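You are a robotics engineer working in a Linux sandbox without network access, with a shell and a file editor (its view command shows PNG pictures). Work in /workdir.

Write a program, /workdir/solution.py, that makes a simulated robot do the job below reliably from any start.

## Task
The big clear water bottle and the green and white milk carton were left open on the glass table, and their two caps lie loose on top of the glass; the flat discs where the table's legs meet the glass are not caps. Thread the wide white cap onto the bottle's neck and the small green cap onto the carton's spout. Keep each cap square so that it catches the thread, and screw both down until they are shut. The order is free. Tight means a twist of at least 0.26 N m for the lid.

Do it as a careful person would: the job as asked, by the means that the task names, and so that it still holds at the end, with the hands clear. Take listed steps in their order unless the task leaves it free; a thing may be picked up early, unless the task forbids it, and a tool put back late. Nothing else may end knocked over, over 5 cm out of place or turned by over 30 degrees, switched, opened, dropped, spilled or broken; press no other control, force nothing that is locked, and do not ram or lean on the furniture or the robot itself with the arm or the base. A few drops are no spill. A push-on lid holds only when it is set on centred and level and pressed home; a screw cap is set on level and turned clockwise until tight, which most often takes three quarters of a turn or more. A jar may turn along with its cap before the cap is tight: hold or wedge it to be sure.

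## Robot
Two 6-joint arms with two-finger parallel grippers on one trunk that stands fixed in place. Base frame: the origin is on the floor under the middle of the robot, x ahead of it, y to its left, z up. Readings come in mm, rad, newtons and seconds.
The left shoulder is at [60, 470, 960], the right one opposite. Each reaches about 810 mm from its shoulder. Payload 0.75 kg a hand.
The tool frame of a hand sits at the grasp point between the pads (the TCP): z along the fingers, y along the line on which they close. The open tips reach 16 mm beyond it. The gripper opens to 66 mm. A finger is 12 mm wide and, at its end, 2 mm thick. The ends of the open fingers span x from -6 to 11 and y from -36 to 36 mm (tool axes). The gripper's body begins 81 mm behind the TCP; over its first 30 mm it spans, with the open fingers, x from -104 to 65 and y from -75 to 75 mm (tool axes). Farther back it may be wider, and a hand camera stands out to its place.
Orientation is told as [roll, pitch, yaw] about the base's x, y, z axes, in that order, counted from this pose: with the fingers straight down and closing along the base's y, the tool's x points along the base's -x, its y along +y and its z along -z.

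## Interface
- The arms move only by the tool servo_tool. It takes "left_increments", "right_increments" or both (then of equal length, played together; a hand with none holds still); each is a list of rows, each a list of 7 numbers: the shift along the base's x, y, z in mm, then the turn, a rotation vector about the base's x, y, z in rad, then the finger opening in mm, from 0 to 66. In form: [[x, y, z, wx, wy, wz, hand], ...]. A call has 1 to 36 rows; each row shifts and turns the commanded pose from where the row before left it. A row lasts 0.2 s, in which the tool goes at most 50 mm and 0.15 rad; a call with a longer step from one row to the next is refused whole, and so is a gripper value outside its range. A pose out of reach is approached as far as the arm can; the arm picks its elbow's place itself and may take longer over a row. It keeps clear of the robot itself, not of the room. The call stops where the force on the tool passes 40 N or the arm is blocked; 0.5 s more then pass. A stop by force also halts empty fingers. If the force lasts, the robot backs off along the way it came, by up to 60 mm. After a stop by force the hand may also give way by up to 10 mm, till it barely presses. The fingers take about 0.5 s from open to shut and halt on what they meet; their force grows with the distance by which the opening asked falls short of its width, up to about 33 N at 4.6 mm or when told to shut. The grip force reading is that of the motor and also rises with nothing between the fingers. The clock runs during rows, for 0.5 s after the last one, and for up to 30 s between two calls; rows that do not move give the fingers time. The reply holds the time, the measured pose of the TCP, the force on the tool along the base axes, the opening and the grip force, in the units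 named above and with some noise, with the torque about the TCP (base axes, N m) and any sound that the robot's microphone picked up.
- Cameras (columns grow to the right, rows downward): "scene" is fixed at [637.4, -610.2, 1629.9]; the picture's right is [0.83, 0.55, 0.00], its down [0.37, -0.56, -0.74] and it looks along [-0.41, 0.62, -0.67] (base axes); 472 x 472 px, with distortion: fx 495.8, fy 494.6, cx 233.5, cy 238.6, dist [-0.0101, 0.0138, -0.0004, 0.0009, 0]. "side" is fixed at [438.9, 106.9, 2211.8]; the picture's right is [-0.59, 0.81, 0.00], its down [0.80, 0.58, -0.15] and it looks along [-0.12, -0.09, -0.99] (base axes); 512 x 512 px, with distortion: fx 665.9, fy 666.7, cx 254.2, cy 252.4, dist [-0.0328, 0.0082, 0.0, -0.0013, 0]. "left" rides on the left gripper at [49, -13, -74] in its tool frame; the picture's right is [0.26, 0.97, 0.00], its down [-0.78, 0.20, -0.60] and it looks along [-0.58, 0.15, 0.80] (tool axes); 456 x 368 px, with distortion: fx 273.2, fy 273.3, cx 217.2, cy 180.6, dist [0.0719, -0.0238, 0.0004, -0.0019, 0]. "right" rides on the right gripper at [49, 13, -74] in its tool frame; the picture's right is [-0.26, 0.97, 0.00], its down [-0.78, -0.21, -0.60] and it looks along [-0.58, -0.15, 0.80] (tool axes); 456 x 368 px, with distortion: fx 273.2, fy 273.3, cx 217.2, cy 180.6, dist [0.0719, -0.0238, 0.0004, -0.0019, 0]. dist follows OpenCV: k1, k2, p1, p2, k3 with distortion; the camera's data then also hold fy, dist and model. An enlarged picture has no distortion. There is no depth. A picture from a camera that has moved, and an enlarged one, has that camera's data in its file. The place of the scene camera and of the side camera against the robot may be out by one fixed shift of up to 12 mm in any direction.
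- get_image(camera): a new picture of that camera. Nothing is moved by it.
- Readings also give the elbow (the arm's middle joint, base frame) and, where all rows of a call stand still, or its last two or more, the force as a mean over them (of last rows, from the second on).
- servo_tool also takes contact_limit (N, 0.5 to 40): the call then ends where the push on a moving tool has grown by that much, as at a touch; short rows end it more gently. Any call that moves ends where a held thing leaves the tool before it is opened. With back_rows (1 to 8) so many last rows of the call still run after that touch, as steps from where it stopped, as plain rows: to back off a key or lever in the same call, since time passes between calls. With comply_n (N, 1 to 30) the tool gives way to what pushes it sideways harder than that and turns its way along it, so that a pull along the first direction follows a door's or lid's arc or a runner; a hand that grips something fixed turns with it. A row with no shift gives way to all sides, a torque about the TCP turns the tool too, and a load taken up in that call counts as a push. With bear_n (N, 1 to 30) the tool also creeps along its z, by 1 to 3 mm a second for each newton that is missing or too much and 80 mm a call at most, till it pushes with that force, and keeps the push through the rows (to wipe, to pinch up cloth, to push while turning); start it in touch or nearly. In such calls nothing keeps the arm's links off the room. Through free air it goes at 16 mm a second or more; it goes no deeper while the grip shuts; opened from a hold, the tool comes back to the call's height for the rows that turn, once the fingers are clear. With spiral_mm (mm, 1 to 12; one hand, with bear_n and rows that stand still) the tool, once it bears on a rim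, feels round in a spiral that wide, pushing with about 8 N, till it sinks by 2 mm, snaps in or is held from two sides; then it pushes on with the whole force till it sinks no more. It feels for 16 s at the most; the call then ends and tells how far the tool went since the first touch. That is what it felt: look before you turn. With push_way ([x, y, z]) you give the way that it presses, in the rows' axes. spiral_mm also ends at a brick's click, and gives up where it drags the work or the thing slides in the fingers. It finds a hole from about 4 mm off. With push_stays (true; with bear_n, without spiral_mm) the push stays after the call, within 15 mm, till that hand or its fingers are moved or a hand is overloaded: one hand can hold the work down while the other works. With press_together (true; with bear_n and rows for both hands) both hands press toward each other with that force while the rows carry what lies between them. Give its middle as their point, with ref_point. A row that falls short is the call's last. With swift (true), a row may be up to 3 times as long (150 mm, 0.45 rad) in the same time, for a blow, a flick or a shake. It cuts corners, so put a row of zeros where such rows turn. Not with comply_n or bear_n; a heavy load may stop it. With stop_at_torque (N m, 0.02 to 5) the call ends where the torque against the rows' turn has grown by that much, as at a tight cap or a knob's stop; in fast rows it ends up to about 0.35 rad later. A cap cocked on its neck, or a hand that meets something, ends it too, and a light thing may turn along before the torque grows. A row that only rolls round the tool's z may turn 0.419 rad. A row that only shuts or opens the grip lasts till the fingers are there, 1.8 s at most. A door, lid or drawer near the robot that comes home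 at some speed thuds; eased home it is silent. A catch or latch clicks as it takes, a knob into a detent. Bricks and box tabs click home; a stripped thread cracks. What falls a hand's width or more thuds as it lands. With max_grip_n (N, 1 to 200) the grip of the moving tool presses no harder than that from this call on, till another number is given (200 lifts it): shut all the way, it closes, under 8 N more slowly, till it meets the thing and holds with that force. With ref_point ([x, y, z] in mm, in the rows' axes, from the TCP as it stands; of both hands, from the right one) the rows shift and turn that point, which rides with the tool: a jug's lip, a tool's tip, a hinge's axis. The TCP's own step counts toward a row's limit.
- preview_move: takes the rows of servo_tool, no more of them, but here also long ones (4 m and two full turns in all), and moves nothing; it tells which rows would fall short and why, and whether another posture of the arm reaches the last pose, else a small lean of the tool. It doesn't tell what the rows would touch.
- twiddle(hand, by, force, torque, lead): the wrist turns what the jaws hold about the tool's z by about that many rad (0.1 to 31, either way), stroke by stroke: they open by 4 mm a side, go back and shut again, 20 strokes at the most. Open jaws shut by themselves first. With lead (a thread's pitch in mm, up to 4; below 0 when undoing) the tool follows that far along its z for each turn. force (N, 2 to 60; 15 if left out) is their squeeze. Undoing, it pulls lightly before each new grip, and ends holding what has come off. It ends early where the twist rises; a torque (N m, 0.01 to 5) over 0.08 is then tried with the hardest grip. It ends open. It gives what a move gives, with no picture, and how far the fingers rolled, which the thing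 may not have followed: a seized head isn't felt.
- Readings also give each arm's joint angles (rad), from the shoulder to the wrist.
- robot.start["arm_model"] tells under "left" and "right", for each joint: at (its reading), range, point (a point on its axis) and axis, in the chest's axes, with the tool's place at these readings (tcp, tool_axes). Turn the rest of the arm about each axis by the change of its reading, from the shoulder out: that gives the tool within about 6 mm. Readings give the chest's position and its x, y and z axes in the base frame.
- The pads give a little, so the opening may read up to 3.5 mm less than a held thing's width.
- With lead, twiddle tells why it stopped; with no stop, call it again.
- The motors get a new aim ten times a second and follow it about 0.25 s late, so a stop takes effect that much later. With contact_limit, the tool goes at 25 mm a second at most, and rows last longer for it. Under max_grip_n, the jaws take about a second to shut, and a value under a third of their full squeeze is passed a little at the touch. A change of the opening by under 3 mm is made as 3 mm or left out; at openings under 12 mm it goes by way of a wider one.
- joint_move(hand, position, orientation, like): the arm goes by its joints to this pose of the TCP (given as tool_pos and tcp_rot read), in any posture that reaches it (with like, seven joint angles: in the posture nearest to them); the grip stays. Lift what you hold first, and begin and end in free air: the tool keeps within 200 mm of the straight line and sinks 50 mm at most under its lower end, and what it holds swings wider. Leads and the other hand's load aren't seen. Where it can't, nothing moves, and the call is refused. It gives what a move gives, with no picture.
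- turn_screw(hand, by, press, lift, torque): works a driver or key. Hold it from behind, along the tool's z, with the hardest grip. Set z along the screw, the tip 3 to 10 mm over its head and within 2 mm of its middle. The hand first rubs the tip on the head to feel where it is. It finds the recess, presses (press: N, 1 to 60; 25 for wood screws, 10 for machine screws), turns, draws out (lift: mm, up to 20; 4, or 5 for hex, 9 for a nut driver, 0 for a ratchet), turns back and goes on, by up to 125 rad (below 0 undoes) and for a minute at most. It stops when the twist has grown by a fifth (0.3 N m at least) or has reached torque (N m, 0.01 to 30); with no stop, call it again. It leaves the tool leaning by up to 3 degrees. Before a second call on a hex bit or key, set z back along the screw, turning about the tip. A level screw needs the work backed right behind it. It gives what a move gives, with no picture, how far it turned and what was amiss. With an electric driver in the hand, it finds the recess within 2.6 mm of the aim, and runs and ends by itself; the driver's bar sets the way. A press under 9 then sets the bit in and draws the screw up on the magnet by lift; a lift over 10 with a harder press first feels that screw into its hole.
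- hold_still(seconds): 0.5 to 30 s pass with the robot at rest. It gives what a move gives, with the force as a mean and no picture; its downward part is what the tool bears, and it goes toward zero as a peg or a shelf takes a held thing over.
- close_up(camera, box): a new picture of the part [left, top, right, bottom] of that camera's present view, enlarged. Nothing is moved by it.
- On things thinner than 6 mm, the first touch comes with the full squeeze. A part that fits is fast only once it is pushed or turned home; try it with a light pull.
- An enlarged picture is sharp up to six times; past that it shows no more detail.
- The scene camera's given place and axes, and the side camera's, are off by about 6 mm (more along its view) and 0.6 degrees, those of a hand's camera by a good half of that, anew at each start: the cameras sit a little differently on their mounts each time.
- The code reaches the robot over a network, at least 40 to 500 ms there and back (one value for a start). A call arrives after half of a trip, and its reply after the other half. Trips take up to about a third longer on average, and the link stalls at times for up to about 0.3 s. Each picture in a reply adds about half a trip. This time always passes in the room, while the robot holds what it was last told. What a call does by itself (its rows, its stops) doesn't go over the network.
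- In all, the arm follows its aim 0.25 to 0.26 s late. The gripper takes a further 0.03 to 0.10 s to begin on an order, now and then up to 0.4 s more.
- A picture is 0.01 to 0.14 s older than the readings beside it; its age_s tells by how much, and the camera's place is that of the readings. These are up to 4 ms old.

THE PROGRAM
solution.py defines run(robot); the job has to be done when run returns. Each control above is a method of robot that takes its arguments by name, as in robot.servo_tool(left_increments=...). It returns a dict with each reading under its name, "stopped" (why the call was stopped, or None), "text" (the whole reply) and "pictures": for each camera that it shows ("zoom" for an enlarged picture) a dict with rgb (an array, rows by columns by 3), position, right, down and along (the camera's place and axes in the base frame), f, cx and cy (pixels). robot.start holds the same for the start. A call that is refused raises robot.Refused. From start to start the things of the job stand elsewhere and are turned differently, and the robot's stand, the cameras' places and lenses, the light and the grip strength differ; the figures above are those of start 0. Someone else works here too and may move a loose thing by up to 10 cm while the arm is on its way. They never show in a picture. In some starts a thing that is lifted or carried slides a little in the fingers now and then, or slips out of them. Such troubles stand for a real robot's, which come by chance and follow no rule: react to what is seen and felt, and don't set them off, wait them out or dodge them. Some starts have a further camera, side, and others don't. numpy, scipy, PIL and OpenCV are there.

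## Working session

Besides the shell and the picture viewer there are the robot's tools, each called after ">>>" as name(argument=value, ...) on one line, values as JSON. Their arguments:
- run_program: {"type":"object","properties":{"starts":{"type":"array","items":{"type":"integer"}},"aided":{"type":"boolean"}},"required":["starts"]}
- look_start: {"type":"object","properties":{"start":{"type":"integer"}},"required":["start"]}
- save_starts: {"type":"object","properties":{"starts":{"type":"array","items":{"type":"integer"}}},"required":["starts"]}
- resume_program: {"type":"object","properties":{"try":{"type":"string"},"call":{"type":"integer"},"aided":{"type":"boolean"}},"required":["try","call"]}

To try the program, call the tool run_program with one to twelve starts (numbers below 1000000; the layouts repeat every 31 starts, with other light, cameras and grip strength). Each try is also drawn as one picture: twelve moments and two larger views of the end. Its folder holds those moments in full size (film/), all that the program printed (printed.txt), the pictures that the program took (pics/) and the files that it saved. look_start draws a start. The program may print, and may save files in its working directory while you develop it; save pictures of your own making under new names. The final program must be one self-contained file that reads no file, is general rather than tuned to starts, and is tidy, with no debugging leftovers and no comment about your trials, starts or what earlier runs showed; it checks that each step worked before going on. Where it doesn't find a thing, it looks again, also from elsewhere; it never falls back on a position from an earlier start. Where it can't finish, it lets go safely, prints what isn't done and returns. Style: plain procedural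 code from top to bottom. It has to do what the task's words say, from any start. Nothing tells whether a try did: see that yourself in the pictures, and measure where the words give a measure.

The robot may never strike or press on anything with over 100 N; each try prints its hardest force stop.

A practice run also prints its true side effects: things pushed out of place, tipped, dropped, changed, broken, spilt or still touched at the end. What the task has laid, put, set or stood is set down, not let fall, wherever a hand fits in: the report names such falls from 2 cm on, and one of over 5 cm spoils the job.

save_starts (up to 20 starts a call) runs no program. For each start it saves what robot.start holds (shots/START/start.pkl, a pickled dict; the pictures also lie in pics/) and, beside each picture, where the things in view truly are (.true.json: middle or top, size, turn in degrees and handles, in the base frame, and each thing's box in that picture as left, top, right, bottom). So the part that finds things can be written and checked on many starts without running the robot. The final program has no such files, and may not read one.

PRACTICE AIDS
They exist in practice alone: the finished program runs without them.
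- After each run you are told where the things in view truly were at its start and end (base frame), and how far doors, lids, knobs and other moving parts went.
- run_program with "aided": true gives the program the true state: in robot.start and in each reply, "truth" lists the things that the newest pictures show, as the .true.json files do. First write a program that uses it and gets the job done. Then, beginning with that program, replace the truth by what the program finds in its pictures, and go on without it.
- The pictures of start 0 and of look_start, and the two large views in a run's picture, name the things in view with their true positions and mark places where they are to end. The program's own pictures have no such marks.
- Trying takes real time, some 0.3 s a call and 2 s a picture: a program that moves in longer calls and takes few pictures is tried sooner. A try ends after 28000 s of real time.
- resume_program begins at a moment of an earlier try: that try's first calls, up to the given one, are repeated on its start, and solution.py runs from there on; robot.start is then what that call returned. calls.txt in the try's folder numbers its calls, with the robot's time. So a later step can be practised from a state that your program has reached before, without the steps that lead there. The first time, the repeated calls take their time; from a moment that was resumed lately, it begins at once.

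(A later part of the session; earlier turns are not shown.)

```bash
cd /workdir; cat src/2_vision.py src/3_calibration.py
```

```text
# ---------------------------------------------------------------- pictures

def project(view, points):
    """Pixels of points in the base frame; points behind the camera go far outside the picture."""
    local = (np.asarray(points, float) - view["pose"][:3, 3]) @ view["pose"][:3, :3]
    depth = np.maximum(local[..., 2], 1e-3)
    x, y = local[..., 0] / depth, local[..., 1] / depth
    k1, k2, p1, p2, _ = view["dist"]
    square = np.minimum(x * x + y * y, 1.5)
    radial = 1 + k1 * square + k2 * square ** 2
    x, y = x * (radial + 2 * p1 * y + 2 * p2 * x) + p2 * square, y * (radial + 2 * p2 * x + 2 * p1 * y) + p1 * square
    return np.clip(np.stack([view["cx"] + view["f"] * x, view["cy"] + view["fy"] * y], -1), -1e4, 1e4)


def rays(view, pixels):
    """Unit rays through pixels, in the camera's axes."""
    lens = np.array([[view["f"], 0, view["cx"]], [0, view["fy"], view["cy"]], [0, 0, 1]])
    flat = cv2.undistortPoints(np.asarray(pixels, float).reshape(-1, 1, 2), lens, view["dist"]).reshape(-1, 2)
    result = np.c_[flat, np.ones(len(flat))]
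    return result / np.linalg.norm(result, axis=1)[:, None]


def sample(image, pixels, outside=np.nan):
    pixels = np.asarray(pixels, np.float32)
    return cv2.remap(image, pixels[..., 0], pixels[..., 1], cv2.INTER_LINEAR,
                     borderMode=cv2.BORDER_CONSTANT, borderValue=outside)


def make_view(picture, arm):
    """A hand camera's picture with its best known pose, its colour measures and the part that the fingers leave free."""
    view = {key: picture[key] for key in ("rgb", "f", "cx", "cy")}
    view["fy"] = picture.get("fy", picture["f"])
    view["dist"] = np.array(picture.get("dist", np.zeros(5)), float)
    view["angles"] = inverse(arm, camera_pose(picture) @ np.linalg.inv(arm["mount"]))
    view["pose"] = true_camera(arm, view["angles"])
    rgb = cv2.GaussianBlur(picture["rgb"].astype(np.float32), (0, 0), 0.7)
    view["white"] = np.log(rgb.min(2) + 12)
    view["green"] = np.log(rgb[..., 1] + 12) - np.log((rgb[..., 0] + rgb[..., 2]) / 2 + 12)
    view["free"] = np.ones(rgb.shape[:2], np.float32)
    for side in (1, -1):
        finger = (FINGER_CORNERS + [0, arm["width"] / 2, 0]) * [1, side, 1]
        corners = project(view, carried(true_tool(arm, view["angles"]), finger))
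        cv2.fillConvexPoly(view["free"], cv2.convexHull(corners.astype(np.int32)), 0.0)
    return view


def straight_edges(view):
    """For each straight edge, the normal of the plane through it and the camera, and its length in pixels."""
    grey = np.log(view["rgb"].astype(np.float32).mean(2) + 8)
    grey = np.clip(128 + 250 * (grey - cv2.GaussianBlur(grey, (0, 0), 12)), 0, 255).astype(np.uint8)
    found = cv2.createLineSegmentDetector(cv2.LSD_REFINE_STD, 0.8, 0.6, 1.5).detect(grey)[0]
    if found is None:
        return np.zeros((0, 3)), np.zeros(0)
    ends = found.reshape(-1, 2, 2)
    length = np.linalg.norm(ends[:, 0] - ends[:, 1], axis=1)
    free = cv2.erode(view["free"], np.ones((25, 25)))
    normals = np.cross(rays(view, ends[:, 0]), rays(view, ends[:, 1]))
    keep = (length > 16) & (sample(free, ends.mean(1)[None], 0.0)[0] > 0.5)
    return normals[keep] / np.linalg.norm(normals[keep], axis=1)[:, None], length[keep]


def outline(view, centre, axis, circles, count=90):
    """Points along the outline of a stack of circles, and the outward directions there in the picture."""
    across = np.cross(axis, [0.0, 1.0, 0.0])
    across /= np.linalg.norm(across)
    turn = np.linspace(0, 2 * np.pi, 120, endpoint=False)[:, None]
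    ring = np.cos(turn) * across + np.sin(turn) * np.cross(axis, across)
    points = np.vstack([centre + radius * ring + height * axis for radius, height in circles])
    pixels = project(view, points)
    order = cv2.convexHull(pixels.astype(np.float32), returnPoints=False).ravel()
    order = np.r_[order, order[0]]
    steps = np.diff(pixels[order], axis=0)
    along = np.r_[0, np.cumsum(np.linalg.norm(steps, axis=1))]
    places = (np.arange(count) + 0.5) / count * along[-1]
    spots = np.stack([np.interp(places, along, points[order, k]) for k in range(3)], 1)
    tangent = steps[np.clip(np.searchsorted(along, places) - 1, 0, len(steps) - 1)]
    return spots, tangent[:, ::-1] * [1, -1] / (np.linalg.norm(tangent, axis=1)[:, None] + 1e-9)


def pixel_scale(view, point):
    """Pixels for each mm at this point."""
    return view["f"] / max((point - view["pose"][:3, 3]) @ view["pose"][:3, 2], 20.0)


def edge_directions(view, measure, blur):
    """The picture of the ways in which a colour measure falls off, of length near one at clear edges."""
    image = cv2.GaussianBlur(view[measure], (0, 0), blur)
    fall = -np.dstack([cv2.Sobel(image, cv2.CV_32F, *way) for way in ((1, 0), (0, 1))]) * np.float32(blur / 3)
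    return fall / np.sqrt((fall ** 2).sum(2) + EDGE_STEP ** 2)[..., None] * view["free"][..., None]


def outline_scores(view, shape, middle, offsets, axis, directions):
    """How well the picture's edges follow the shape's outlines at each of these small offsets from the middle."""
    shifts = project(view, middle + offsets) - project(view, middle)
    total = 0.0
    for circles, measure, sign in shape["outlines"]:
        points, normals = outline(view, middle, axis, circles, 36)
        fall = sample(directions[measure], project(view, points) + shifts[:, None], 0.0)
        agreement = sign * (fall[..., 0] * normals[:, 0] + fall[..., 1] * normals[:, 1])
        total = total + (agreement ** 2 * np.maximum(agreement, 0.3 * agreement)).mean(1)
    return total / len(shape["outlines"])


def square_grid(steps, first, second):
    return (steps[:, None, None] * first + steps[None, :, None] * second).reshape(-1, 3)


def search_near(view, shape, guess, span, axis=UP):
    """The place within `span` mm of the guess where the shape best matches the picture, and its score."""
    blur = max(0.6 * pixel_scale(view, guess), 0.8)
    directions = {measure: edge_directions(view, measure, blur) for _, measure, _ in shape["outlines"]}
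    ray = (guess - view["pose"][:3, 3]) / np.linalg.norm(guess - view["pose"][:3, 3])
    offsets = square_grid(np.arange(-span, span + 0.1, 0.7), *view["pose"][:3, :2].T)
    middles = guess + np.linspace(-span, span, 9)[:, None] * ray
    scores = np.array([outline_scores(view, shape, middle, offsets, axis, directions) for middle in middles])
    depth, across = np.unravel_index(scores.argmax(), scores.shape)
    return middles[depth] + offsets[across], scores.max()


def table_scores(view, shape, height):
    """How well the shape matches the picture at this height over each cell of the table."""
    directions = {measure: edge_directions(view, measure, 0.8) for _, measure, _ in shape["outlines"]}
    offsets = square_grid(CELL * np.arange(-10, 11), *np.eye(3)[:2])
    scores = np.zeros(CELLS, np.float32)
    for row in range(10, CELLS[0], 21):
        for column in range(10, CELLS[1], 21):
            middle = np.r_[TABLE_CORNER + CELL * np.array([row, column]), height]
            if np.all(np.abs(project(view, middle) - [view["cx"], view["cy"]]) < 1.15 * np.array([view["cx"], view["cy"]])):
                block = outline_scores(view, shape, middle, offsets, UP, directions)
                scores[row - 10:row + 11, column - 10:column + 11] = block.reshape(21, 21)
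    return scores


def search_table(views, shape, height):
    """The likeliest places of the shape at this height, with their scores, the best first."""
    near = cv2.getStructuringElement(cv2.MORPH_ELLIPSE, (9, 9))
    total = sum(cv2.GaussianBlur(cv2.dilate(np.maximum(table_scores(view, shape, height), 0) ** 2, near), (0, 0), 1.5) for view in views)
    found = []
    for _ in range(3):
        cell = np.unravel_index(total.argmax(), total.shape)
        found.append((np.r_[TABLE_CORNER + CELL * np.array(cell), height], float(total[cell])))
        cv2.circle(total, (int(cell[1]), int(cell[0])), 15, 0.0, -1)
    return found


def edge_profiles(view, shape, centre, axis, steps, blur):
    """The shape's outline points, and how steeply its colour measure falls off at steps (mm) across each."""
    scale = pixel_scale(view, centre)
    gap = max(blur * scale, 0.7)
    all_points, all_normals, falls = [], [], []
    for circles, measure, sign in shape["outlines"]:
        points, normals = outline(view, centre, axis, circles)
        image = cv2.GaussianBlur(view[measure], (0, 0), 0.6 * gap)
        image[view["free"] < 0.5] = np.nan
        pixels = project(view, points)[:, None] + (steps * scale)[None, :, None] * normals[:, None]
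        falls.append(sign * (sample(image, pixels - gap * normals[:, None]) - sample(image, pixels + gap * normals[:, None])))
        all_points.append(points)
        all_normals.append(normals)
    return np.vstack(all_points), np.vstack(all_normals), np.vstack(falls), scale


def fit_shape(view, shape, centre, axis=UP, lean_spread=0.0):
    """Fit a round thing's outlines to the picture's edges, from a guess that is good to a few mm.

    Gives its centre, the centre's covariance, its axis, and which share of its outline matched.
    """
    guess, lean, first_axis = np.array(centre, float), np.zeros(3), axis
    centre = guess.copy()
    prior = np.diag([1 / 10 ** 2] * 3 + [1 / max(lean_spread, 1e-5) ** 2] * 3)
    for width in (2.0, 1.4, 1.0, 0.7, 0.7):
        steps = np.linspace(-1.5 * width, 1.5 * width, 61)
        points, normals, falls, scale = edge_profiles(view, shape, centre, axis, steps, max(0.12 * width, 0.2))
        seen = ~np.isnan(falls[:, 30])
        falls = np.nan_to_num(falls)
        peaks = np.zeros_like(falls)
        peaks[:, 1:-1] = (falls[:, 1:-1] > falls[:, :-2]) & (falls[:, 1:-1] >= falls[:, 2:])
        peaks *= np.tanh(np.maximum(falls - 0.02, 0) / 0.15) * falls / (falls.max(1, keepdims=True) + 1e-6)
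        moves = [np.broadcast_to(way, points.shape) for way in np.eye(3)] + [np.cross(way, points - centre) for way in np.eye(3)]
        slope = np.stack([((project(view, points + 0.01 * move) - project(view, points)) * normals).sum(1) for move in moves], 1)
        slope /= 0.01 * scale
        change, noise = np.zeros(6), max(0.25 * width, 0.7 / scale)
        for spread in noise * np.array([3, 2, 1.5, 1, 1, 1]):
            weight = peaks * np.exp(-0.5 * ((steps - (slope @ change)[:, None]) / spread) ** 2)
            best = weight.argmax(1)
            weight = weight.max(1)
            information = slope.T @ (slope * weight[:, None]) / (3 * noise) ** 2 + prior
            change = np.linalg.solve(information, slope.T @ (weight * steps[best]) / (3 * noise) ** 2 - prior @ np.r_[centre - guess, lean])
        centre, lean = centre + change[:3], lean + change[3:]
        axis = rotation(lean) @ first_axis
    return {"centre": centre, "axis": axis, "spread": np.linalg.inv(information)[:3, :3],
            "match": (weight > 0.2).sum() / max(seen.sum(), 1), "seen": seen.mean(),
            "debug": (points, normals, steps[best] - slope @ change, weight, scale)}




# ---------------------------------------------------------------- calibration of arm and hand camera

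def error_effects(arm, angles):
    """For each of the arm's errors, the turn that it gives the camera and the shift that it gives at the base's origin."""
    tool, axes, places = forward(arm, angles + arm["error"][:6])
    turns = np.vstack([axes, tool[:3, :3].T, np.zeros((3, 3))])
    shifts = np.vstack([np.cross(places, axes), np.cross(tool[:3, 3], tool[:3, :3].T), tool[:3, :3].T])
    return turns, shifts


def edge_terms(arm, view, tolerance):
    """For each edge and each axis of the room that it may run along: its miss, the miss's slope by turns, its weight."""
    normals, lengths = view["edges"]
    normals = normals @ true_camera(arm, view["angles"])[:3, :3].T
    edge, way = np.nonzero(np.abs(normals) < tolerance)
    return normals[edge, way], np.cross(normals[edge], np.eye(3)[way]), lengths[edge] / 100


def level_arm(arm):
    """Find the joints' offsets roughly, from the room's straight edges being level or plumb."""
    arm["error"][:] = 0
    terms = [edge_terms(arm, view, 10 * DEG) for view in arm["views"]]
    miss, length = (np.concatenate([term[k] for term in terms]) for k in (0, 2))
    slope = np.vstack([term[1] @ forward(arm, view["angles"])[1].T for term, view in zip(terms, arm["views"])])
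    squares = (slope[:, :, None] * slope[:, None, :]).reshape(-1, 36)
    spread = ERROR_SPREAD[:6]
    offsets = np.random.default_rng(0).normal(size=(300, 6)) * spread
    for noise in np.repeat([1.5, 1.0, 0.7, 0.5, 0.35], 5) * DEG:
        weight = length * np.exp(-0.5 * ((miss + offsets @ slope.T) / noise) ** 2)
        information = (weight @ squares).reshape(-1, 6, 6) + np.diag((noise / spread) ** 2)
        offsets = np.linalg.solve(information, -((weight * miss) @ slope)[..., None])[..., 0]
    arm["error"][:6] = offsets[np.argmax(weight.sum(1) - 0.1 * ((offsets / spread) ** 2).sum(1))]


def calibrate(arm):
    """Fit the joints' offsets, the camera's seat and the places of the marks to all that this hand's camera has seen."""
    count, marks = len(ERROR_SPREAD), arm["marks"]
    for noise in np.array([0.6, 0.45, 0.35, 0.3, 0.3, 0.3]) * DEG:
        information = np.zeros((count + 3 * len(marks),) * 2)
        pull = np.zeros(len(information))
        information[:count, :count] = np.diag(ERROR_SPREAD ** -2)
        pull[:count] = -arm["error"] / ERROR_SPREAD ** 2
        for view in arm["views"]:
            miss, slope, length = edge_terms(arm, view, 4 * noise)
            weighted = slope.T * length * np.exp(-0.5 * (miss / noise) ** 2) / (0.3 * DEG) ** 2
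            turns = error_effects(arm, view["angles"])[0]
            share = turns @ np.linalg.inv(np.eye(3) + weighted @ slope * (0.2 * DEG) ** 2)
            information[:count, :count] += share @ weighted @ slope @ turns.T
            pull[:count] -= share @ weighted @ miss
        for number, mark in enumerate(marks):
            first = count + 3 * number
            information[first:first + 3, first:first + 3] += np.diag([1e-6, 1e-6, 1 / HEIGHT_SPREAD ** 2])
            pull[first + 2] += (mark["shape"]["height"] - mark["place"][2]) / HEIGHT_SPREAD ** 2
            for angles, local, spread in mark["sightings"]:
                camera = true_camera(arm, angles)
                seen = carried(camera, local)
                turns, shifts = error_effects(arm, angles)
                slope = np.zeros((3, len(pull)))
                slope[:, :count], slope[:, first:first + 3] = (np.cross(turns, seen) + shifts).T, -np.eye(3)
                wobble = 0.3 ** 2 + (0.003 * np.linalg.norm(local)) ** 2
                weight = np.linalg.inv(camera[:3, :3] @ spread @ camera[:3, :3].T + wobble * np.eye(3))
                miss = seen - mark["place"]
                weight = weight / (1 + miss @ weight @ miss / 8)
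                information += slope.T @ weight @ slope
                pull -= slope.T @ weight @ miss
        step = np.linalg.solve(information, pull)
        arm["error"] += step[:count]
        for mark, shift in zip(marks, step[count:].reshape(-1, 3)):
            mark["place"] = mark["place"] + shift


def add_sighting(mark, view, fit):
    turn = view["pose"][:3, :3]
    mark["sightings"].append((view["angles"], (fit["centre"] - view["pose"][:3, 3]) @ turn, turn.T @ fit["spread"] @ turn))
```

```bash
cd /workdir; cat src/4_motion.py src/5_looking.py src/6_job.py
```

```text
# ---------------------------------------------------------------- motion

def clearance(arm, angles, obstacles, opening):
    """The least gap between the arm and the table, the robot's deck and upright cylinders (x, y, radius, top)."""
    tool, _, places = forward(arm, angles + arm["error"][:6])
    fingers = [(FINGER_BALLS + [0, opening / 2, 0, 0]) * [1, side, 1, 1] for side in (1, -1)]
    balls = np.vstack(fingers + [HAND_BALLS])
    points = np.vstack([carried(tool, balls[:, :3]), np.linspace(places[4], places[2], 8)])
    radii = np.r_[balls[:, 3], [34] * 8]
    gaps = [np.hypot(np.maximum(points[:, 0] - DECK_FRONT, 0), np.maximum(points[:, 2] - DECK_TOP, 0)) - radii,
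            (points[:, 2] - TABLE - radii)[2 * len(FINGER_BALLS):]]
    for x, y, radius, top in obstacles:
        aside = np.hypot(points[:, 0] - x, points[:, 1] - y) - radius
        gaps.append(np.hypot(np.maximum(aside, 0), np.maximum(points[:, 2] - top, 0)) - radii)
    return np.concatenate(gaps).min()


def room_at(arm, tool, obstacles, opening=WIDE_OPEN):
    """The arm's clearance with the tool at this pose, or minus infinity where it does not reach it."""
    angles = readings_at(arm, tool)
    if np.any(angles < LOWEST) or np.any(angles > HIGHEST):
        return -np.inf
    return clearance(arm, angles, obstacles, opening)


def send(robot, arm, rows, **options):
    """Play rows of six steps with the arm's present opening, in as many calls as they take; tell why they stopped."""
    rows = [[*map(float, row), float(arm["opening"])] for row in rows]
    for first in range(0, len(rows), 36):
        reply = robot.servo_tool(**{arm["name"] + "_increments": rows[first:first + 36]}, **options)
        take_readings(arm, reply)
        if reply["stopped"]:
            arm["pressing"] = False
            return reply["stopped"]
    return None


def pressing_lag(arm, angles, press):
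    """How far the joints' commands must lead for the tool to press straight down with this force."""
    tool, axes, places = forward(arm, angles)
    return PLAY / FRICTION * -np.cross(axes, tool[:3, 3] - places)[:, 2] * press / 1000


def rows_through(arm, path, press=0.0, rest=2):
    """Rows that take the joints through these readings, with the play taken up wherever a joint turns back.

    In free air the present command is told from the motors' torques; while the tool presses, it is carried on.
    """
    if not arm["pressing"]:
        arm["aim"], arm["command"] = arm["angles"], arm["angles"] + arm["lag"] - SAG
        arm["way"] = np.array([0, 0.9, 0.9, 0, 0, 0]) if press else np.clip(arm["lag"] / PLAY, -1, 1)
    arm["pressing"], rows = press > 0, []
    for angles in path:
        moves = np.abs(angles - arm["aim"]) > (FINEST_PRESSING if press else FINEST)
        arm["way"] = np.where(moves, 0.9 * np.sign(angles - arm["aim"]), arm["way"])
        arm["aim"] = np.where(moves, angles, arm["aim"])
        before = forward(arm, arm["command"])[0]
        arm["command"] = arm["aim"] + PLAY * arm["way"] + pressing_lag(arm, arm["aim"], press) - SAG
        after = forward(arm, arm["command"])[0]
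        shift, turn = after[:3, 3] - before[:3, 3], turn_between(before, after)
        parts = int(max(np.linalg.norm(shift) / (10 if press else 49), np.linalg.norm(turn) / 0.147)) + 1
        rows += [np.r_[shift, turn] / parts] * parts
    return rows + [np.zeros(6)] * rest


def follow(robot, arm, path, press=0.0, rest=2):
    stopped = send(robot, arm, rows_through(arm, path, press, rest))
    if stopped:
        raise Trouble(f"the {arm['name']} arm was stopped: {stopped}")


def joint_line(arm, start, end):
    """Readings from the start to the end in even steps that fit in a row."""
    tools = [forward(arm, angles)[0] for angles in np.linspace(start, end, 7)]
    rows = max(max(np.linalg.norm(b[:3, 3] - a[:3, 3]) / 40, np.linalg.norm(turn_between(a, b)) / 0.135) for a, b in zip(tools, tools[1:]))
    return list(np.linspace(start, end, int(6 * rows) + 2)[1:])


def straight_line(arm, start, end, step):
    """Readings that take the tool straight from one true pose to another."""
    shift, turn = end[:3, 3] - start[:3, 3], turn_between(start, end)
    count = int(max(np.linalg.norm(shift) / step, np.linalg.norm(turn) / 0.1)) + 1
    return [readings_at(arm, pose(start[:3, 3] + part * shift, rotation(part * turn) @ start[:3, :3]))
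            for part in np.linspace(0, 1, count + 1)[1:]]


def move(robot, arm, goal, step=25):
    follow(robot, arm, straight_line(arm, true_tool(arm), goal, step))


def at_height(tool, height):
    """The pose raised to this height, if it is lower."""
    return shifted(tool, UP * max(height - tool[2, 3], 0))


def travel(robot, arm, goal, obstacles):
    """Go up from the table, over the things with the shoulder lifted as far as they ask, and down to the goal."""
    here = true_tool(arm)
    way_out = straight_line(arm, here, at_height(here, ABOVE_CAPS), 25) if here[2, 3] < ABOVE_CAPS else [arm["angles"]]
    entry = at_height(goal, ABOVE_CAPS)
    start, end = way_out[-1], readings_at(arm, entry)
    margin = min(35, clearance(arm, start, obstacles, arm["opening"]), clearance(arm, end, obstacles, arm["opening"])) - 3
    for lift in np.arange(0, 0.7, 0.1):
        raised = np.array([0, -lift, 0, 0, 0, 0])
        across = joint_line(arm, start + raised, end + raised)
        if min(clearance(arm, angles, obstacles, arm["opening"]) for angles in across) > margin:
            break
    path = way_out + joint_line(arm, start, start + raised) + across + joint_line(arm, end + raised, end)
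    follow(robot, arm, path)
    if goal[2, 3] < ABOVE_CAPS:
        settle(robot, arm, entry, 2.0, 15.0)
        move(robot, arm, goal)


def settle(robot, arm, goal, aside=0.5, upright=1.5):
    """Nudge the tool till it is within these distances of the goal, by the joints with the least play that can do it."""
    tolerance = np.array([aside, aside, upright, DEG, DEG, 2 * DEG])
    for _ in range(10):
        tool, axes, places = forward(arm, arm["angles"] + arm["error"][:6])
        miss = np.r_[goal[:3, 3] - tool[:3, 3], turn_between(tool, goal)] / tolerance
        if max(np.hypot(*miss[:2]), abs(miss[2]), np.hypot(*miss[3:5]), abs(miss[5])) < 1:
            return True
        effects = np.c_[np.cross(axes, tool[:3, 3] - places), axes].T / tolerance[:, None]
        for joints in ([0, 3, 4, 5], [0, 2, 3, 4, 5], [0, 1, 2, 3, 4, 5]):
            step = np.zeros(6)
            step[joints] = np.linalg.lstsq(effects[:, joints], miss, rcond=None)[0]
            if np.abs(effects @ step - miss).max() < 0.7:
                break
        follow(robot, arm, [arm["angles"] + 0.85 * step], rest=1)
    return False


def set_opening(robot, arm, opening):
    arm["opening"] = opening
    send(robot, arm, [np.zeros(6)] * 3)


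# ---------------------------------------------------------------- looking

def look(robot, arm):
    """A new picture of the hand's camera, whose straight edges are kept for the calibration."""
    view = make_view(robot.get_image(camera=arm["name"])["pictures"][arm["name"]], arm)
    arm["views"].append({"angles": view["angles"], "edges": straight_edges(view)})
    return view


def look_closely(robot, arm, place, radius):
    """An enlarged picture of what lies within the radius of a place, or None where that is out of view."""
    whole = dict(arm["lens"], pose=true_camera(arm, arm["angles"]))
    size = np.array(whole["rgb"].shape[1::-1], float)
    middle = project(whole, place)
    if np.any(middle < 0) or np.any(middle > size):
        return None
    half = size / 2 * np.clip(radius * pixel_scale(whole, place) / (size[1] / 2), 1 / 6, 0.95)
    middle = np.clip(middle, half, size - half)
    reply = robot.close_up(camera=arm["name"], box=[int(edge) for edge in np.r_[middle - half, middle + half]])
    return make_view(reply["pictures"]["zoom"], arm)


def lookout(arm, number):
    x, y, z, lean, roll = LOOKOUTS[number]
    place = (x, y * arm["side"], z)
    return tool_pose(place, bearing(arm, place), lean * DEG, roll * DEG * arm["side"])


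def park(robot, arm, obstacles):
    travel(robot, arm, tool_pose(arm["shoulder"] + PARKED, 0, 0), obstacles)


def survey(robot, arm, obstacles, count=3):
    """Pictures of the table from above, with the arm levelled by them."""
    views = []
    for number in range(count):
        travel(robot, arm, lookout(arm, number), obstacles)
        views.append(look(robot, arm))
    if not arm["marks"]:
        level_arm(arm)
    calibrate(arm)
    for view in views:
        view["pose"] = true_camera(arm, view["angles"])
    return views


def width_of(shape):
    return max(radius for circles, _, _ in shape["outlines"] for radius, _ in circles)


def measure(robot, arm, shape, guess, span):
    """Fit the shape in an enlarged picture, within `span` mm of the guess; None where it is not there."""
    view = look_closely(robot, arm, guess - 5 * UP, 1.25 * width_of(shape) + span + 5)
    if view is None:
        return None
    if arm["held"]:
        circles = [(radius + 2, height) for radius, height in arm["held"]["shape"]["outlines"][0][0]]
        tool = true_tool(arm, view["angles"])
        points = outline(view, carried(tool, arm["held"]["centre"]), tool[:3, :3] @ arm["held"]["axis"], circles)[0]
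        cv2.fillConvexPoly(view["free"], project(view, points).astype(np.int32), 0.0)
    fit = fit_shape(view, shape, search_near(view, shape, guess, span)[0])
    fit["view"] = view
    return fit if fit["match"] > 0.45 and fit["seen"] > 0.3 and abs(fit["centre"][2] - guess[2]) < span / 2 + 3 else None


def sight(robot, arm, mark, span):
    """Measure a mark once more and improve the calibration by it; tell whether it was there."""
    fit = measure(robot, arm, mark["shape"], mark["place"], span)
    if fit is None:
        return False
    add_sighting(mark, fit["view"], fit)
    if not any(mark is known for known in arm["marks"]):
        arm["marks"].append(mark)
    calibrate(arm)
    return True


def new_mark(shape, place):
    return {"shape": shape, "place": np.array(place, float), "sightings": []}


def sighting_pose(place, azimuth, lean, roll=0.0):
    """The tool's pose that has this place well in the camera's view, clear of the fingers and of a held cap."""
    tool = tool_pose(place, azimuth, lean, roll)
    return shifted(tool, -tool[:3, :3] @ IN_SIGHT)


def study_neck(robot, arm, shape, guess, obstacles):
    """Look at a neck from several sides, which also shows how the camera sits on the hand."""
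    mark = new_mark(shape, guess)
    for least_lean, swing, roll in STUDIES:
        azimuth = bearing(arm, mark["place"]) + swing * DEG
        poses = [sighting_pose(mark["place"], azimuth, lean * DEG, roll * DEG * arm["side"]) for lean in range(least_lean, 70, 5)]
        poses = [tool for tool in poses if room_at(arm, tool, obstacles) > 25]
        if poses:
            travel(robot, arm, poses[0], obstacles)
            look(robot, arm)
            sight(robot, arm, mark, 25 if not mark["sightings"] else 12)
    if len(mark["sightings"]) < 3:
        raise Trouble("the neck was not seen well enough")
    return mark


# ---------------------------------------------------------------- handling the caps

def body_of(job, place):
    return [(place[0], place[1], radius, top) for radius, top in job["body"]]


def grip_pose(job, top, azimuth, lean):
    """The tool's pose that pinches a level cap with its top here, as low as the fingertips may go."""
    hang = (FINGERTIPS - job["pinch"]) * np.cos(lean) + 6 * abs(np.sin(lean))
    tool = tool_pose(top - UP * (job["cap_height"] - job["tip_gap"] - hang), azimuth, lean)
    return shifted(tool, -job["pinch"] * tool[:3, 2])


def backed_off(tool, distance=BACK_OFF):
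    return shifted(tool, -distance * tool[:3, 2])


def pick_room(arm, job, top, azimuth, lean, obstacles):
    """The least clearance on the way down to a cap on the table."""
    grip = grip_pose(job, top, azimuth, lean)
    hover = backed_off(grip)
    way = [grip] + [at_height(hover, height) for height in np.linspace(hover[2, 3], ABOVE_CAPS, 6)]
    return min(room_at(arm, tool, obstacles, job["opening"]) for tool in way)


def stroke_range(arm, job, neck, lean, obstacles):
    """The widest range of azimuths, first and last, through which the hand can turn a cap on this neck clockwise."""
    azimuths = bearing(arm, neck) + np.arange(180, -181, -5) * DEG
    tops = [neck + UP * (job["rim"] + rise) for rise in (job["cap_height"] + 12, 0)]
    free = [all(room_at(arm, grip_pose(job, top, azimuth, lean), obstacles, job["opening"]) > 8 for top in tops) for azimuth in azimuths]
    changes = np.flatnonzero(np.diff(np.r_[0, free, 0])).reshape(-1, 2)
    if not len(changes):
        return 0.0, 0.0
    first, last = changes[np.argmax(changes[:, 1] - changes[:, 0])]
    return azimuths[first], azimuths[last - 1]


def plan_pick(arm, job, top, neck, obstacles, others):
    """The best way to take the cap so that it can be set on the neck: its merit, azimuth and lean."""
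    best = (-np.inf, 0.0, 0.0)
    for lean in np.array([0, -10, 15, -20, 20, 25, 30, 35, 40, 45, 50]) * DEG:
        first, last = stroke_range(arm, job, neck, lean, others)
        if first - last < 55 * DEG:
            continue
        azimuths = np.arange(0, 360, 10) * DEG
        rooms = np.array([pick_room(arm, job, top, azimuth, lean, obstacles) for azimuth in azimuths])
        rooms = np.where(np.isfinite(np.roll(rooms, 1) + np.roll(rooms, -1)), rooms, rooms - 10)
        merit = min(rooms.max(), 18) - abs(lean) / DEG / 5 - 5 * (lean != 0) - 8 * (first - last < 80 * DEG)
        best = max(best, (merit, azimuths[rooms.argmax()], lean))
    return best


def close_on_cap(robot, arm, job, mark, azimuth, lean):
    """From the backed-off pose, go round the cap and shut the fingers on it."""
    grip = grip_pose(job, mark["place"], azimuth, lean)
    move(robot, arm, backed_off(grip, 14), 8)
    settle(robot, arm, backed_off(grip, 10), 1.0, 3.0)
    move(robot, arm, shifted(grip, 2 * UP), 4)
    settle(robot, arm, grip, 0.4, 0.7)
    set_opening(robot, arm, 0.0)
    tool = np.linalg.inv(true_tool(arm))
    arm["held"] = {"shape": job["cap"], "centre": carried(tool, mark["place"]) * [1, 0, 1], "axis": tool[:3, :3] @ UP}
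```

```bash
cd /workdir; cat solution.py; echo ------; cat tap.py; echo ------; cat hooks.py; echo ------; cat old/e_pick_green.py; echo -----; cat old/e_press1.py; ls old runs
```

```text
import sys; sys.path.insert(0,'/workdir')
from tap import *
import core as C
from core import *
from hooks import hook
from sheet import sheet
def prog(R,shots):
    say,_=hook(R,True,shots); job=CARTON
    arms={h:make_arm(R.start,h) for h in('left','right')}
    for arm in arms.values(): v=arm['lens']; arm['views'].append({'angles':v['angles'],'edges':straight_edges(v)})
    park(R,arms['right'],[]); arm=arms['left']
    views=survey(R,arm,[])
    P={k:search_table(views,s,s['height'])[0][0] for k,s in dict(gc=GREEN_CAP,wc=WHITE_CAP,b=COLLAR,c=SPOUT).items()}; say(P)
    others=body_of(BOTTLE,P['b']); obst=others+body_of(CARTON,P['c'])
    neck=C.study_neck(R,arm,SPOUT,P['c'],obst); obst=others+body_of(CARTON,neck['place'])
    cap=new_mark(GREEN_CAP,P['gc'])
    _,az,lean=C.plan_pick(arm,job,cap['place'],neck['place'],obst,others)
    arm['opening']=job['opening']
    C.travel(R,arm,at_height(backed_off(grip_pose(job,cap['place'],az,lean)),ABOVE_CAPS),obst); look(R,arm); C.sight(R,arm,cap,25)
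    C.move(R,arm,backed_off(grip_pose(job,cap['place'],az,lean))); look(R,arm); C.sight(R,arm,cap,8); say('cap',cap['place'],R.tr('gc'))
    C.close_on_cap(R,arm,job,cap,az,lean); say('held',arm['held']['centre'],arm['held']['axis'],arm['width'],true_tool(arm)[:3,3],R.tr('gc'))
    def inhand():
        T=true_tool(arm); c=carried(T,arm['held']['centre']); v=look_closely(R,arm,c-5*UP,26); T=true_tool(arm,v['angles'])
        f=C.fit_shape(v,GREEN_CAP,c,T[:3,:3]@arm['held']['axis'],0.03); say('inhand',carried(np.linalg.inv(T),f['centre']),T[:3,:3].T@f['axis'],f['match'],f['seen'],np.sqrt(np.diag(f['spread'])))
    inhand()
    C.move(R,arm,shifted(true_tool(arm),30*UP)); inhand()
    first,last=stroke_range(arm,job,neck['place'],lean,others); say('range',first/DEG,last/DEG)
    C.travel(R,arm,sighting_pose(neck['place'],first,lean),obst); inhand(); look(R,arm); C.sight(R,arm,neck,10); say('neck',neck['place'],R.tr('gc','carton'))
    arm['held']['centre']=np.array([-1.5,0.6,5.6]); neck['place']=np.array([465.52,144.96,981.9])
    def above(az,gap):
        G=tool_pose([0,0,0],az,lean); return shifted(G,neck['place']+UP*(job['cap_height']+gap)-carried(G,arm['held']['centre']))
    def foot(): return carried(true_tool(arm),arm['held']['centre'])-UP*job['cap_height']-neck['place']
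    say,_=hook(R,False,shots); C.settle=C.settle.plain
    C.move(R,arm,above(first,7),10)
    for k in range(8):
        C.settle(R,arm,above(first,2.5),0.5,1.2); f0=foot()
        C.move(R,arm,above(first,-6),3); say(f0,'->',foot(),arm['force'],R.tr('gc','carton'))
        if foot()[2]<-2.5: break
        C.move(R,arm,above(first,3),3)
    def show(tag,st):
        T=forward(arm,arm['angles'])[0]; U=true_tool(arm)
        say(tag,'%.1f'%(arm['angles'][5]/DEG),foot(),'tilt',U[:2,2]/DEG,arm['force'],'t6 %.2f'%(-arm['moment']@T[:3,2]),arm['moment'],arm['width'],(st or '')[:30],R.tr('gc','carton'),[l for l in R.last['text'].split('\n') if 'sound' in l] or '')
    q=arm['angles'].copy()
    def turn(a,press,n,rest=1):
        path=[q+np.eye(6)[5]*a*DEG*(k+1)/n for k in range(n)]; q[:]=path[-1]
        show(press,send(R,arm,rows_through(arm,path,press,rest))); print('        dq',(arm['angles']-q)*1000)
    turn(0,4,1,3)
    for k in range(8): turn(30,4,4)
    turn(0,10,1); turn(0,15,1); turn(0,18,1)
    for k in range(7): turn(8,18,2,0)
    turn(0,0,1)
def run(robot):
    R=Tap(robot,'020_start3',58); shots=[]
    try: prog(R,shots)
    finally: R.save(); sheet([s[1] for s in shots],4,'fits.png')
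------
"""Development only: records the calls of a try, replays them on a resume or offline, prints true states."""
import pickle, os, cv2, numpy as np, copy
np.set_printoptions(precision=2,suppress=True,linewidth=200)
def load(run):
    return pickle.load(open(os.path.join('/workdir/runs',run,'log.pkl'),'rb'))
def full(reply):
    r=dict(reply); r['pictures']={k:(p if 'rgb' in p else dict(p,rgb=cv2.imdecode(p['png'],1))) for k,p in reply.get('pictures',{}).items()}
    return r
class End(BaseException): pass
class Refused(Exception): pass
class Tap:
    def __init__(s,robot=None,replay=None,calls=None):
        s.r=robot; s.old=load(replay) if replay else None
        s.n=0; s.upto=(calls if calls is not None else len(s.old)-1) if replay else 0
        s.start=s.old[0][2] if replay else robot.start
        s.log=[('start',{},s.start)]; s.last=s.start; s.state=s.start
        s.Refused=robot.Refused if robot else Refused; s.truth={}; s.note(s.start)
    def note(s,r):
        for t in r.get('truth',[]):
            n={'big water bottle':'bottle','milk carton':'carton'}.get(t['name']) or (('wc' if max(t['size'])>38 else 'gc') if t['name']=='lid' else None)
            if n: s.truth[n]=t
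    def tr(s,*names):
        return ' '.join(f"{n}{[round(x) for x in t['centre']]} y{t['yaw']:.0f} t{t['tilt']:.0f}" for n in names for t in [s.truth.get(n)] if t)
    def __getattr__(s,name):
        def call(**kw):
            s.n+=1
            if s.n<=s.upto:
                m,k,r=s.old[s.n]
                if m!=name: raise End(f'replay differs at {s.n}: {m} was called, now {name}')
                s.log.append((m,k,r)); r=full(r)
            elif s.r is None: raise End('end of log')
            else:
                r=getattr(s.r,name)(**kw); lean=dict(r)
                lean['pictures']={k:{**{a:b for a,b in p.items() if a!='rgb'},'png':cv2.imencode('.png',p['rgb'])[1]} for k,p in r.get('pictures',{}).items()}
                s.log.append((name,kw,lean))
            s.last=r; s.note(r)
            if 'left_tool_pos' in r: s.state=r
            return r
        return call
    def save(s):
        if s.r is not None: pickle.dump(s.log,open('log.pkl','wb'))
------
"""Development only: prints what the steps of core do."""
import core, numpy as np, cv2, time
from core import *
def hook(R,verbose=True,shots=None):
    def wrap(name,after):
        f=getattr(core,name); f=getattr(f,'plain',f)
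        def g(*a,**k):
            n=R.n; t=time.process_time(); r=f(*a,**k); after(r,R.n-n,time.process_time()-t,*a,**k); return r
        g.plain=f; setattr(core,name,g)
    def say(*a): print(f'[{R.n}|{R.state["time_s"]:.0f}]',*a)
    def settle(r,n,t,robot,arm,goal,*a,**k):
        T=true_tool(arm); say('settle',r,n,T[:3,3]-goal[:3,3],turn_between(goal,T)/DEG)
    if verbose: wrap('settle',settle)
    last={}
    def fit(r,n,t,view,shape,*a,**k):
        last['fit']=r
        if shots is not None:
            im=view['rgb'].copy(); im[view['free']<0.5]//=2; P,N,res,w,sc=r['debug']
            for p,nn,rr,ww in zip(project(view,P),N,res,w):
                cv2.circle(im,tuple((p*16).astype(int)),14,(255,0,0),-1,cv2.LINE_AA,4)
                if ww>0.2: cv2.circle(im,tuple(((p+nn*rr*sc)*16).astype(int)),14,(0,255,255),-1,cv2.LINE_AA,4)
            cv2.putText(im,f"{R.n} m{r['match']:.2f} s{r['seen']:.2f}",(3,16),0,0.55,(255,255,0),1); shots.append((R.n,im))
    wrap('fit_shape',fit)
    def measure(r,n,t,robot,arm,shape,guess,span,*a,**k):
        f=last.pop('fit',None)
        say('measure',round(shape['height']),'ok' if r else 'NO',*([f['centre'],f['centre']-guess,'m%.2f s%.2f'%(f['match'],f['seen'])] if f else []))
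    wrap('measure',measure)
    wrap('study_neck',lambda r,n,t,robot,arm,*a:say('neck',r['place'],'err',arm['error'][:9]/DEG,arm['error'][9:]))
    wrap('plan_pick',lambda r,n,t,arm,*a:say('plan',arm['name'],round(r[0],1),round(r[1]/DEG),round(r[2]/DEG),'%.1fs'%t))
    return say,wrap
------
import sys; sys.path.insert(0,'/workdir')
from tap import *
import core as C
from core import *
from hooks import hook
from sheet import sheet
def prog(R,shots):
    say,_=hook(R,True,shots); job=CARTON
    arms={h:make_arm(R.start,h) for h in('left','right')}
    for arm in arms.values(): v=arm['lens']; arm['views'].append({'angles':v['angles'],'edges':straight_edges(v)})
    park(R,arms['right'],[]); arm=arms['left']
    views=survey(R,arm,[])
    P={k:search_table(views,s,s['height'])[0][0] for k,s in dict(gc=GREEN_CAP,wc=WHITE_CAP,b=COLLAR,c=SPOUT).items()}; say(P)
    others=body_of(BOTTLE,P['b']); obst=others+body_of(CARTON,P['c'])
    neck=C.study_neck(R,arm,SPOUT,P['c'],obst); obst=others+body_of(CARTON,neck['place'])
    cap=new_mark(GREEN_CAP,P['gc'])
    _,az,lean=C.plan_pick(arm,job,cap['place'],neck['place'],obst,others)
    arm['opening']=job['opening']
    C.travel(R,arm,at_height(backed_off(grip_pose(job,cap['place'],az,lean)),ABOVE_CAPS),obst); look(R,arm); C.sight(R,arm,cap,25)
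    C.move(R,arm,backed_off(grip_pose(job,cap['place'],az,lean))); look(R,arm); C.sight(R,arm,cap,8); say('cap',cap['place'],R.tr('gc'))
    C.close_on_cap(R,arm,job,cap,az,lean); say('held',arm['held']['centre'],arm['held']['axis'],arm['width'],true_tool(arm)[:3,3],R.tr('gc'))
    def inhand():
        T=true_tool(arm); c=carried(T,arm['held']['centre']); v=look_closely(R,arm,c-5*UP,26); T=true_tool(arm,v['angles'])
        f=C.fit_shape(v,GREEN_CAP,c,T[:3,:3]@arm['held']['axis'],0.03); say('inhand',carried(np.linalg.inv(T),f['centre']),T[:3,:3].T@f['axis'],f['match'],f['seen'],np.sqrt(np.diag(f['spread'])))
    inhand()
    C.move(R,arm,shifted(true_tool(arm),30*UP)); inhand()
    first,last=stroke_range(arm,job,neck['place'],lean,others); say('range',first/DEG,last/DEG)
    C.travel(R,arm,sighting_pose(neck['place'],first,lean),obst); inhand(); look(R,arm); C.sight(R,arm,neck,10); say('neck',neck['place'],R.tr('gc','carton'))
def run(robot):
    R=Tap(robot); shots=[]
    try: prog(R,shots)
    finally: R.save(); sheet([s[1] for s in shots],4,'fits.png')
-----
import sys; sys.path.insert(0,'/workdir')
from tap import *
import core as C
from core import *
from hooks import hook
from sheet import sheet
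def prog(R,shots):
    say,_=hook(R,True,shots); job=CARTON
    arms={h:make_arm(R.start,h) for h in('left','right')}
    for arm in arms.values(): v=arm['lens']; arm['views'].append({'angles':v['angles'],'edges':straight_edges(v)})
    park(R,arms['right'],[]); arm=arms['left']
    views=survey(R,arm,[])
    P={k:search_table(views,s,s['height'])[0][0] for k,s in dict(gc=GREEN_CAP,wc=WHITE_CAP,b=COLLAR,c=SPOUT).items()}; say(P)
    others=body_of(BOTTLE,P['b']); obst=others+body_of(CARTON,P['c'])
    neck=C.study_neck(R,arm,SPOUT,P['c'],obst); obst=others+body_of(CARTON,neck['place'])
    cap=new_mark(GREEN_CAP,P['gc'])
    _,az,lean=C.plan_pick(arm,job,cap['place'],neck['place'],obst,others)
    arm['opening']=job['opening']
    C.travel(R,arm,at_height(backed_off(grip_pose(job,cap['place'],az,lean)),ABOVE_CAPS),obst); look(R,arm); C.sight(R,arm,cap,25)
    C.move(R,arm,backed_off(grip_pose(job,cap['place'],az,lean))); look(R,arm); C.sight(R,arm,cap,8); say('cap',cap['place'],R.tr('gc'))
    C.close_on_cap(R,arm,job,cap,az,lean); say('held',arm['held']['centre'],arm['held']['axis'],arm['width'],true_tool(arm)[:3,3],R.tr('gc'))
    def inhand():
        T=true_tool(arm); c=carried(T,arm['held']['centre']); v=look_closely(R,arm,c-5*UP,26); T=true_tool(arm,v['angles'])
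        f=C.fit_shape(v,GREEN_CAP,c,T[:3,:3]@arm['held']['axis'],0.03); say('inhand',carried(np.linalg.inv(T),f['centre']),T[:3,:3].T@f['axis'],f['match'],f['seen'],np.sqrt(np.diag(f['spread'])))
    inhand()
    C.move(R,arm,shifted(true_tool(arm),30*UP)); inhand()
    first,last=stroke_range(arm,job,neck['place'],lean,others); say('range',first/DEG,last/DEG)
    C.travel(R,arm,sighting_pose(neck['place'],first,lean),obst); inhand(); look(R,arm); C.sight(R,arm,neck,10); say('neck',neck['place'],R.tr('gc','carton'))
    arm['held']['centre']=np.array([-1.5,0.6,5.6]); neck['place']=np.array([465.52,144.96,981.9])
    def above(az,gap):
        G=tool_pose([0,0,0],az,lean); return shifted(G,neck['place']+UP*(job['cap_height']+gap)-carried(G,arm['held']['centre']))
    def foot(): return carried(true_tool(arm),arm['held']['centre'])-UP*job['cap_height']-neck['place']
    say,_=hook(R,False,shots); C.settle=C.settle.plain
    C.move(R,arm,above(first,7),10)
    for k in range(8):
        C.settle(R,arm,above(first,2.5),0.5,1.2); f0=foot()
        C.move(R,arm,above(first,-6),3); say(f0,'->',foot(),arm['force'],R.tr('gc','carton'))
        if foot()[2]<-2.5: break
        C.move(R,arm,above(first,3),3)
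    def show(tag,st):
        T=forward(arm,arm['angles'])[0]; U=true_tool(arm)
        say(tag,'%.1f'%(arm['angles'][5]/DEG),foot(),'tilt',U[:2,2]/DEG,arm['force'],'t6 %.2f'%(-arm['moment']@T[:3,2]),arm['moment'],arm['width'],(st or '')[:30],R.tr('gc','carton'),[l for l in R.last['text'].split('\n') if 'sound' in l] or '')
    def turn(a,press,n,rest=1):
        q=arm['angles'].copy(); path=[q+np.eye(6)[5]*a*DEG*(k+1)/n for k in range(n)]
        show(press,send(R,arm,rows_through(arm,path,press,rest)))
    turn(0,5,1,3)
    for k in range(8): turn(30,5,4)
    turn(0,12,1); turn(0,20,1)
    for k in range(14): turn(5,20,2)
    turn(0,0,1)
def run(robot):
    R=Tap(robot,'020_start3',58); shots=[]
    try: prog(R,shots)
    finally: R.save(); sheet([s[1] for s in shots],4,'fits.png')
old:
core_v0.py
e_pick_green.py
e_press1.py

runs:
003_start0
004_start3
005_start3
006_start3
007_start3
008_start1
008_start15
008_start3
010_start0
011_start1
011_start12
011_start18
011_start2
011_start26
011_start27
011_start29
011_start30
011_start5
011_start6
011_start8
012_start3
013_start3
014_start13
014_start15
014_start3
015_start3
016_start3
017_start15
018_start3
019_start3
020_start3
021_start3
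022_start3
023_start3
024_start3
025_start3
```

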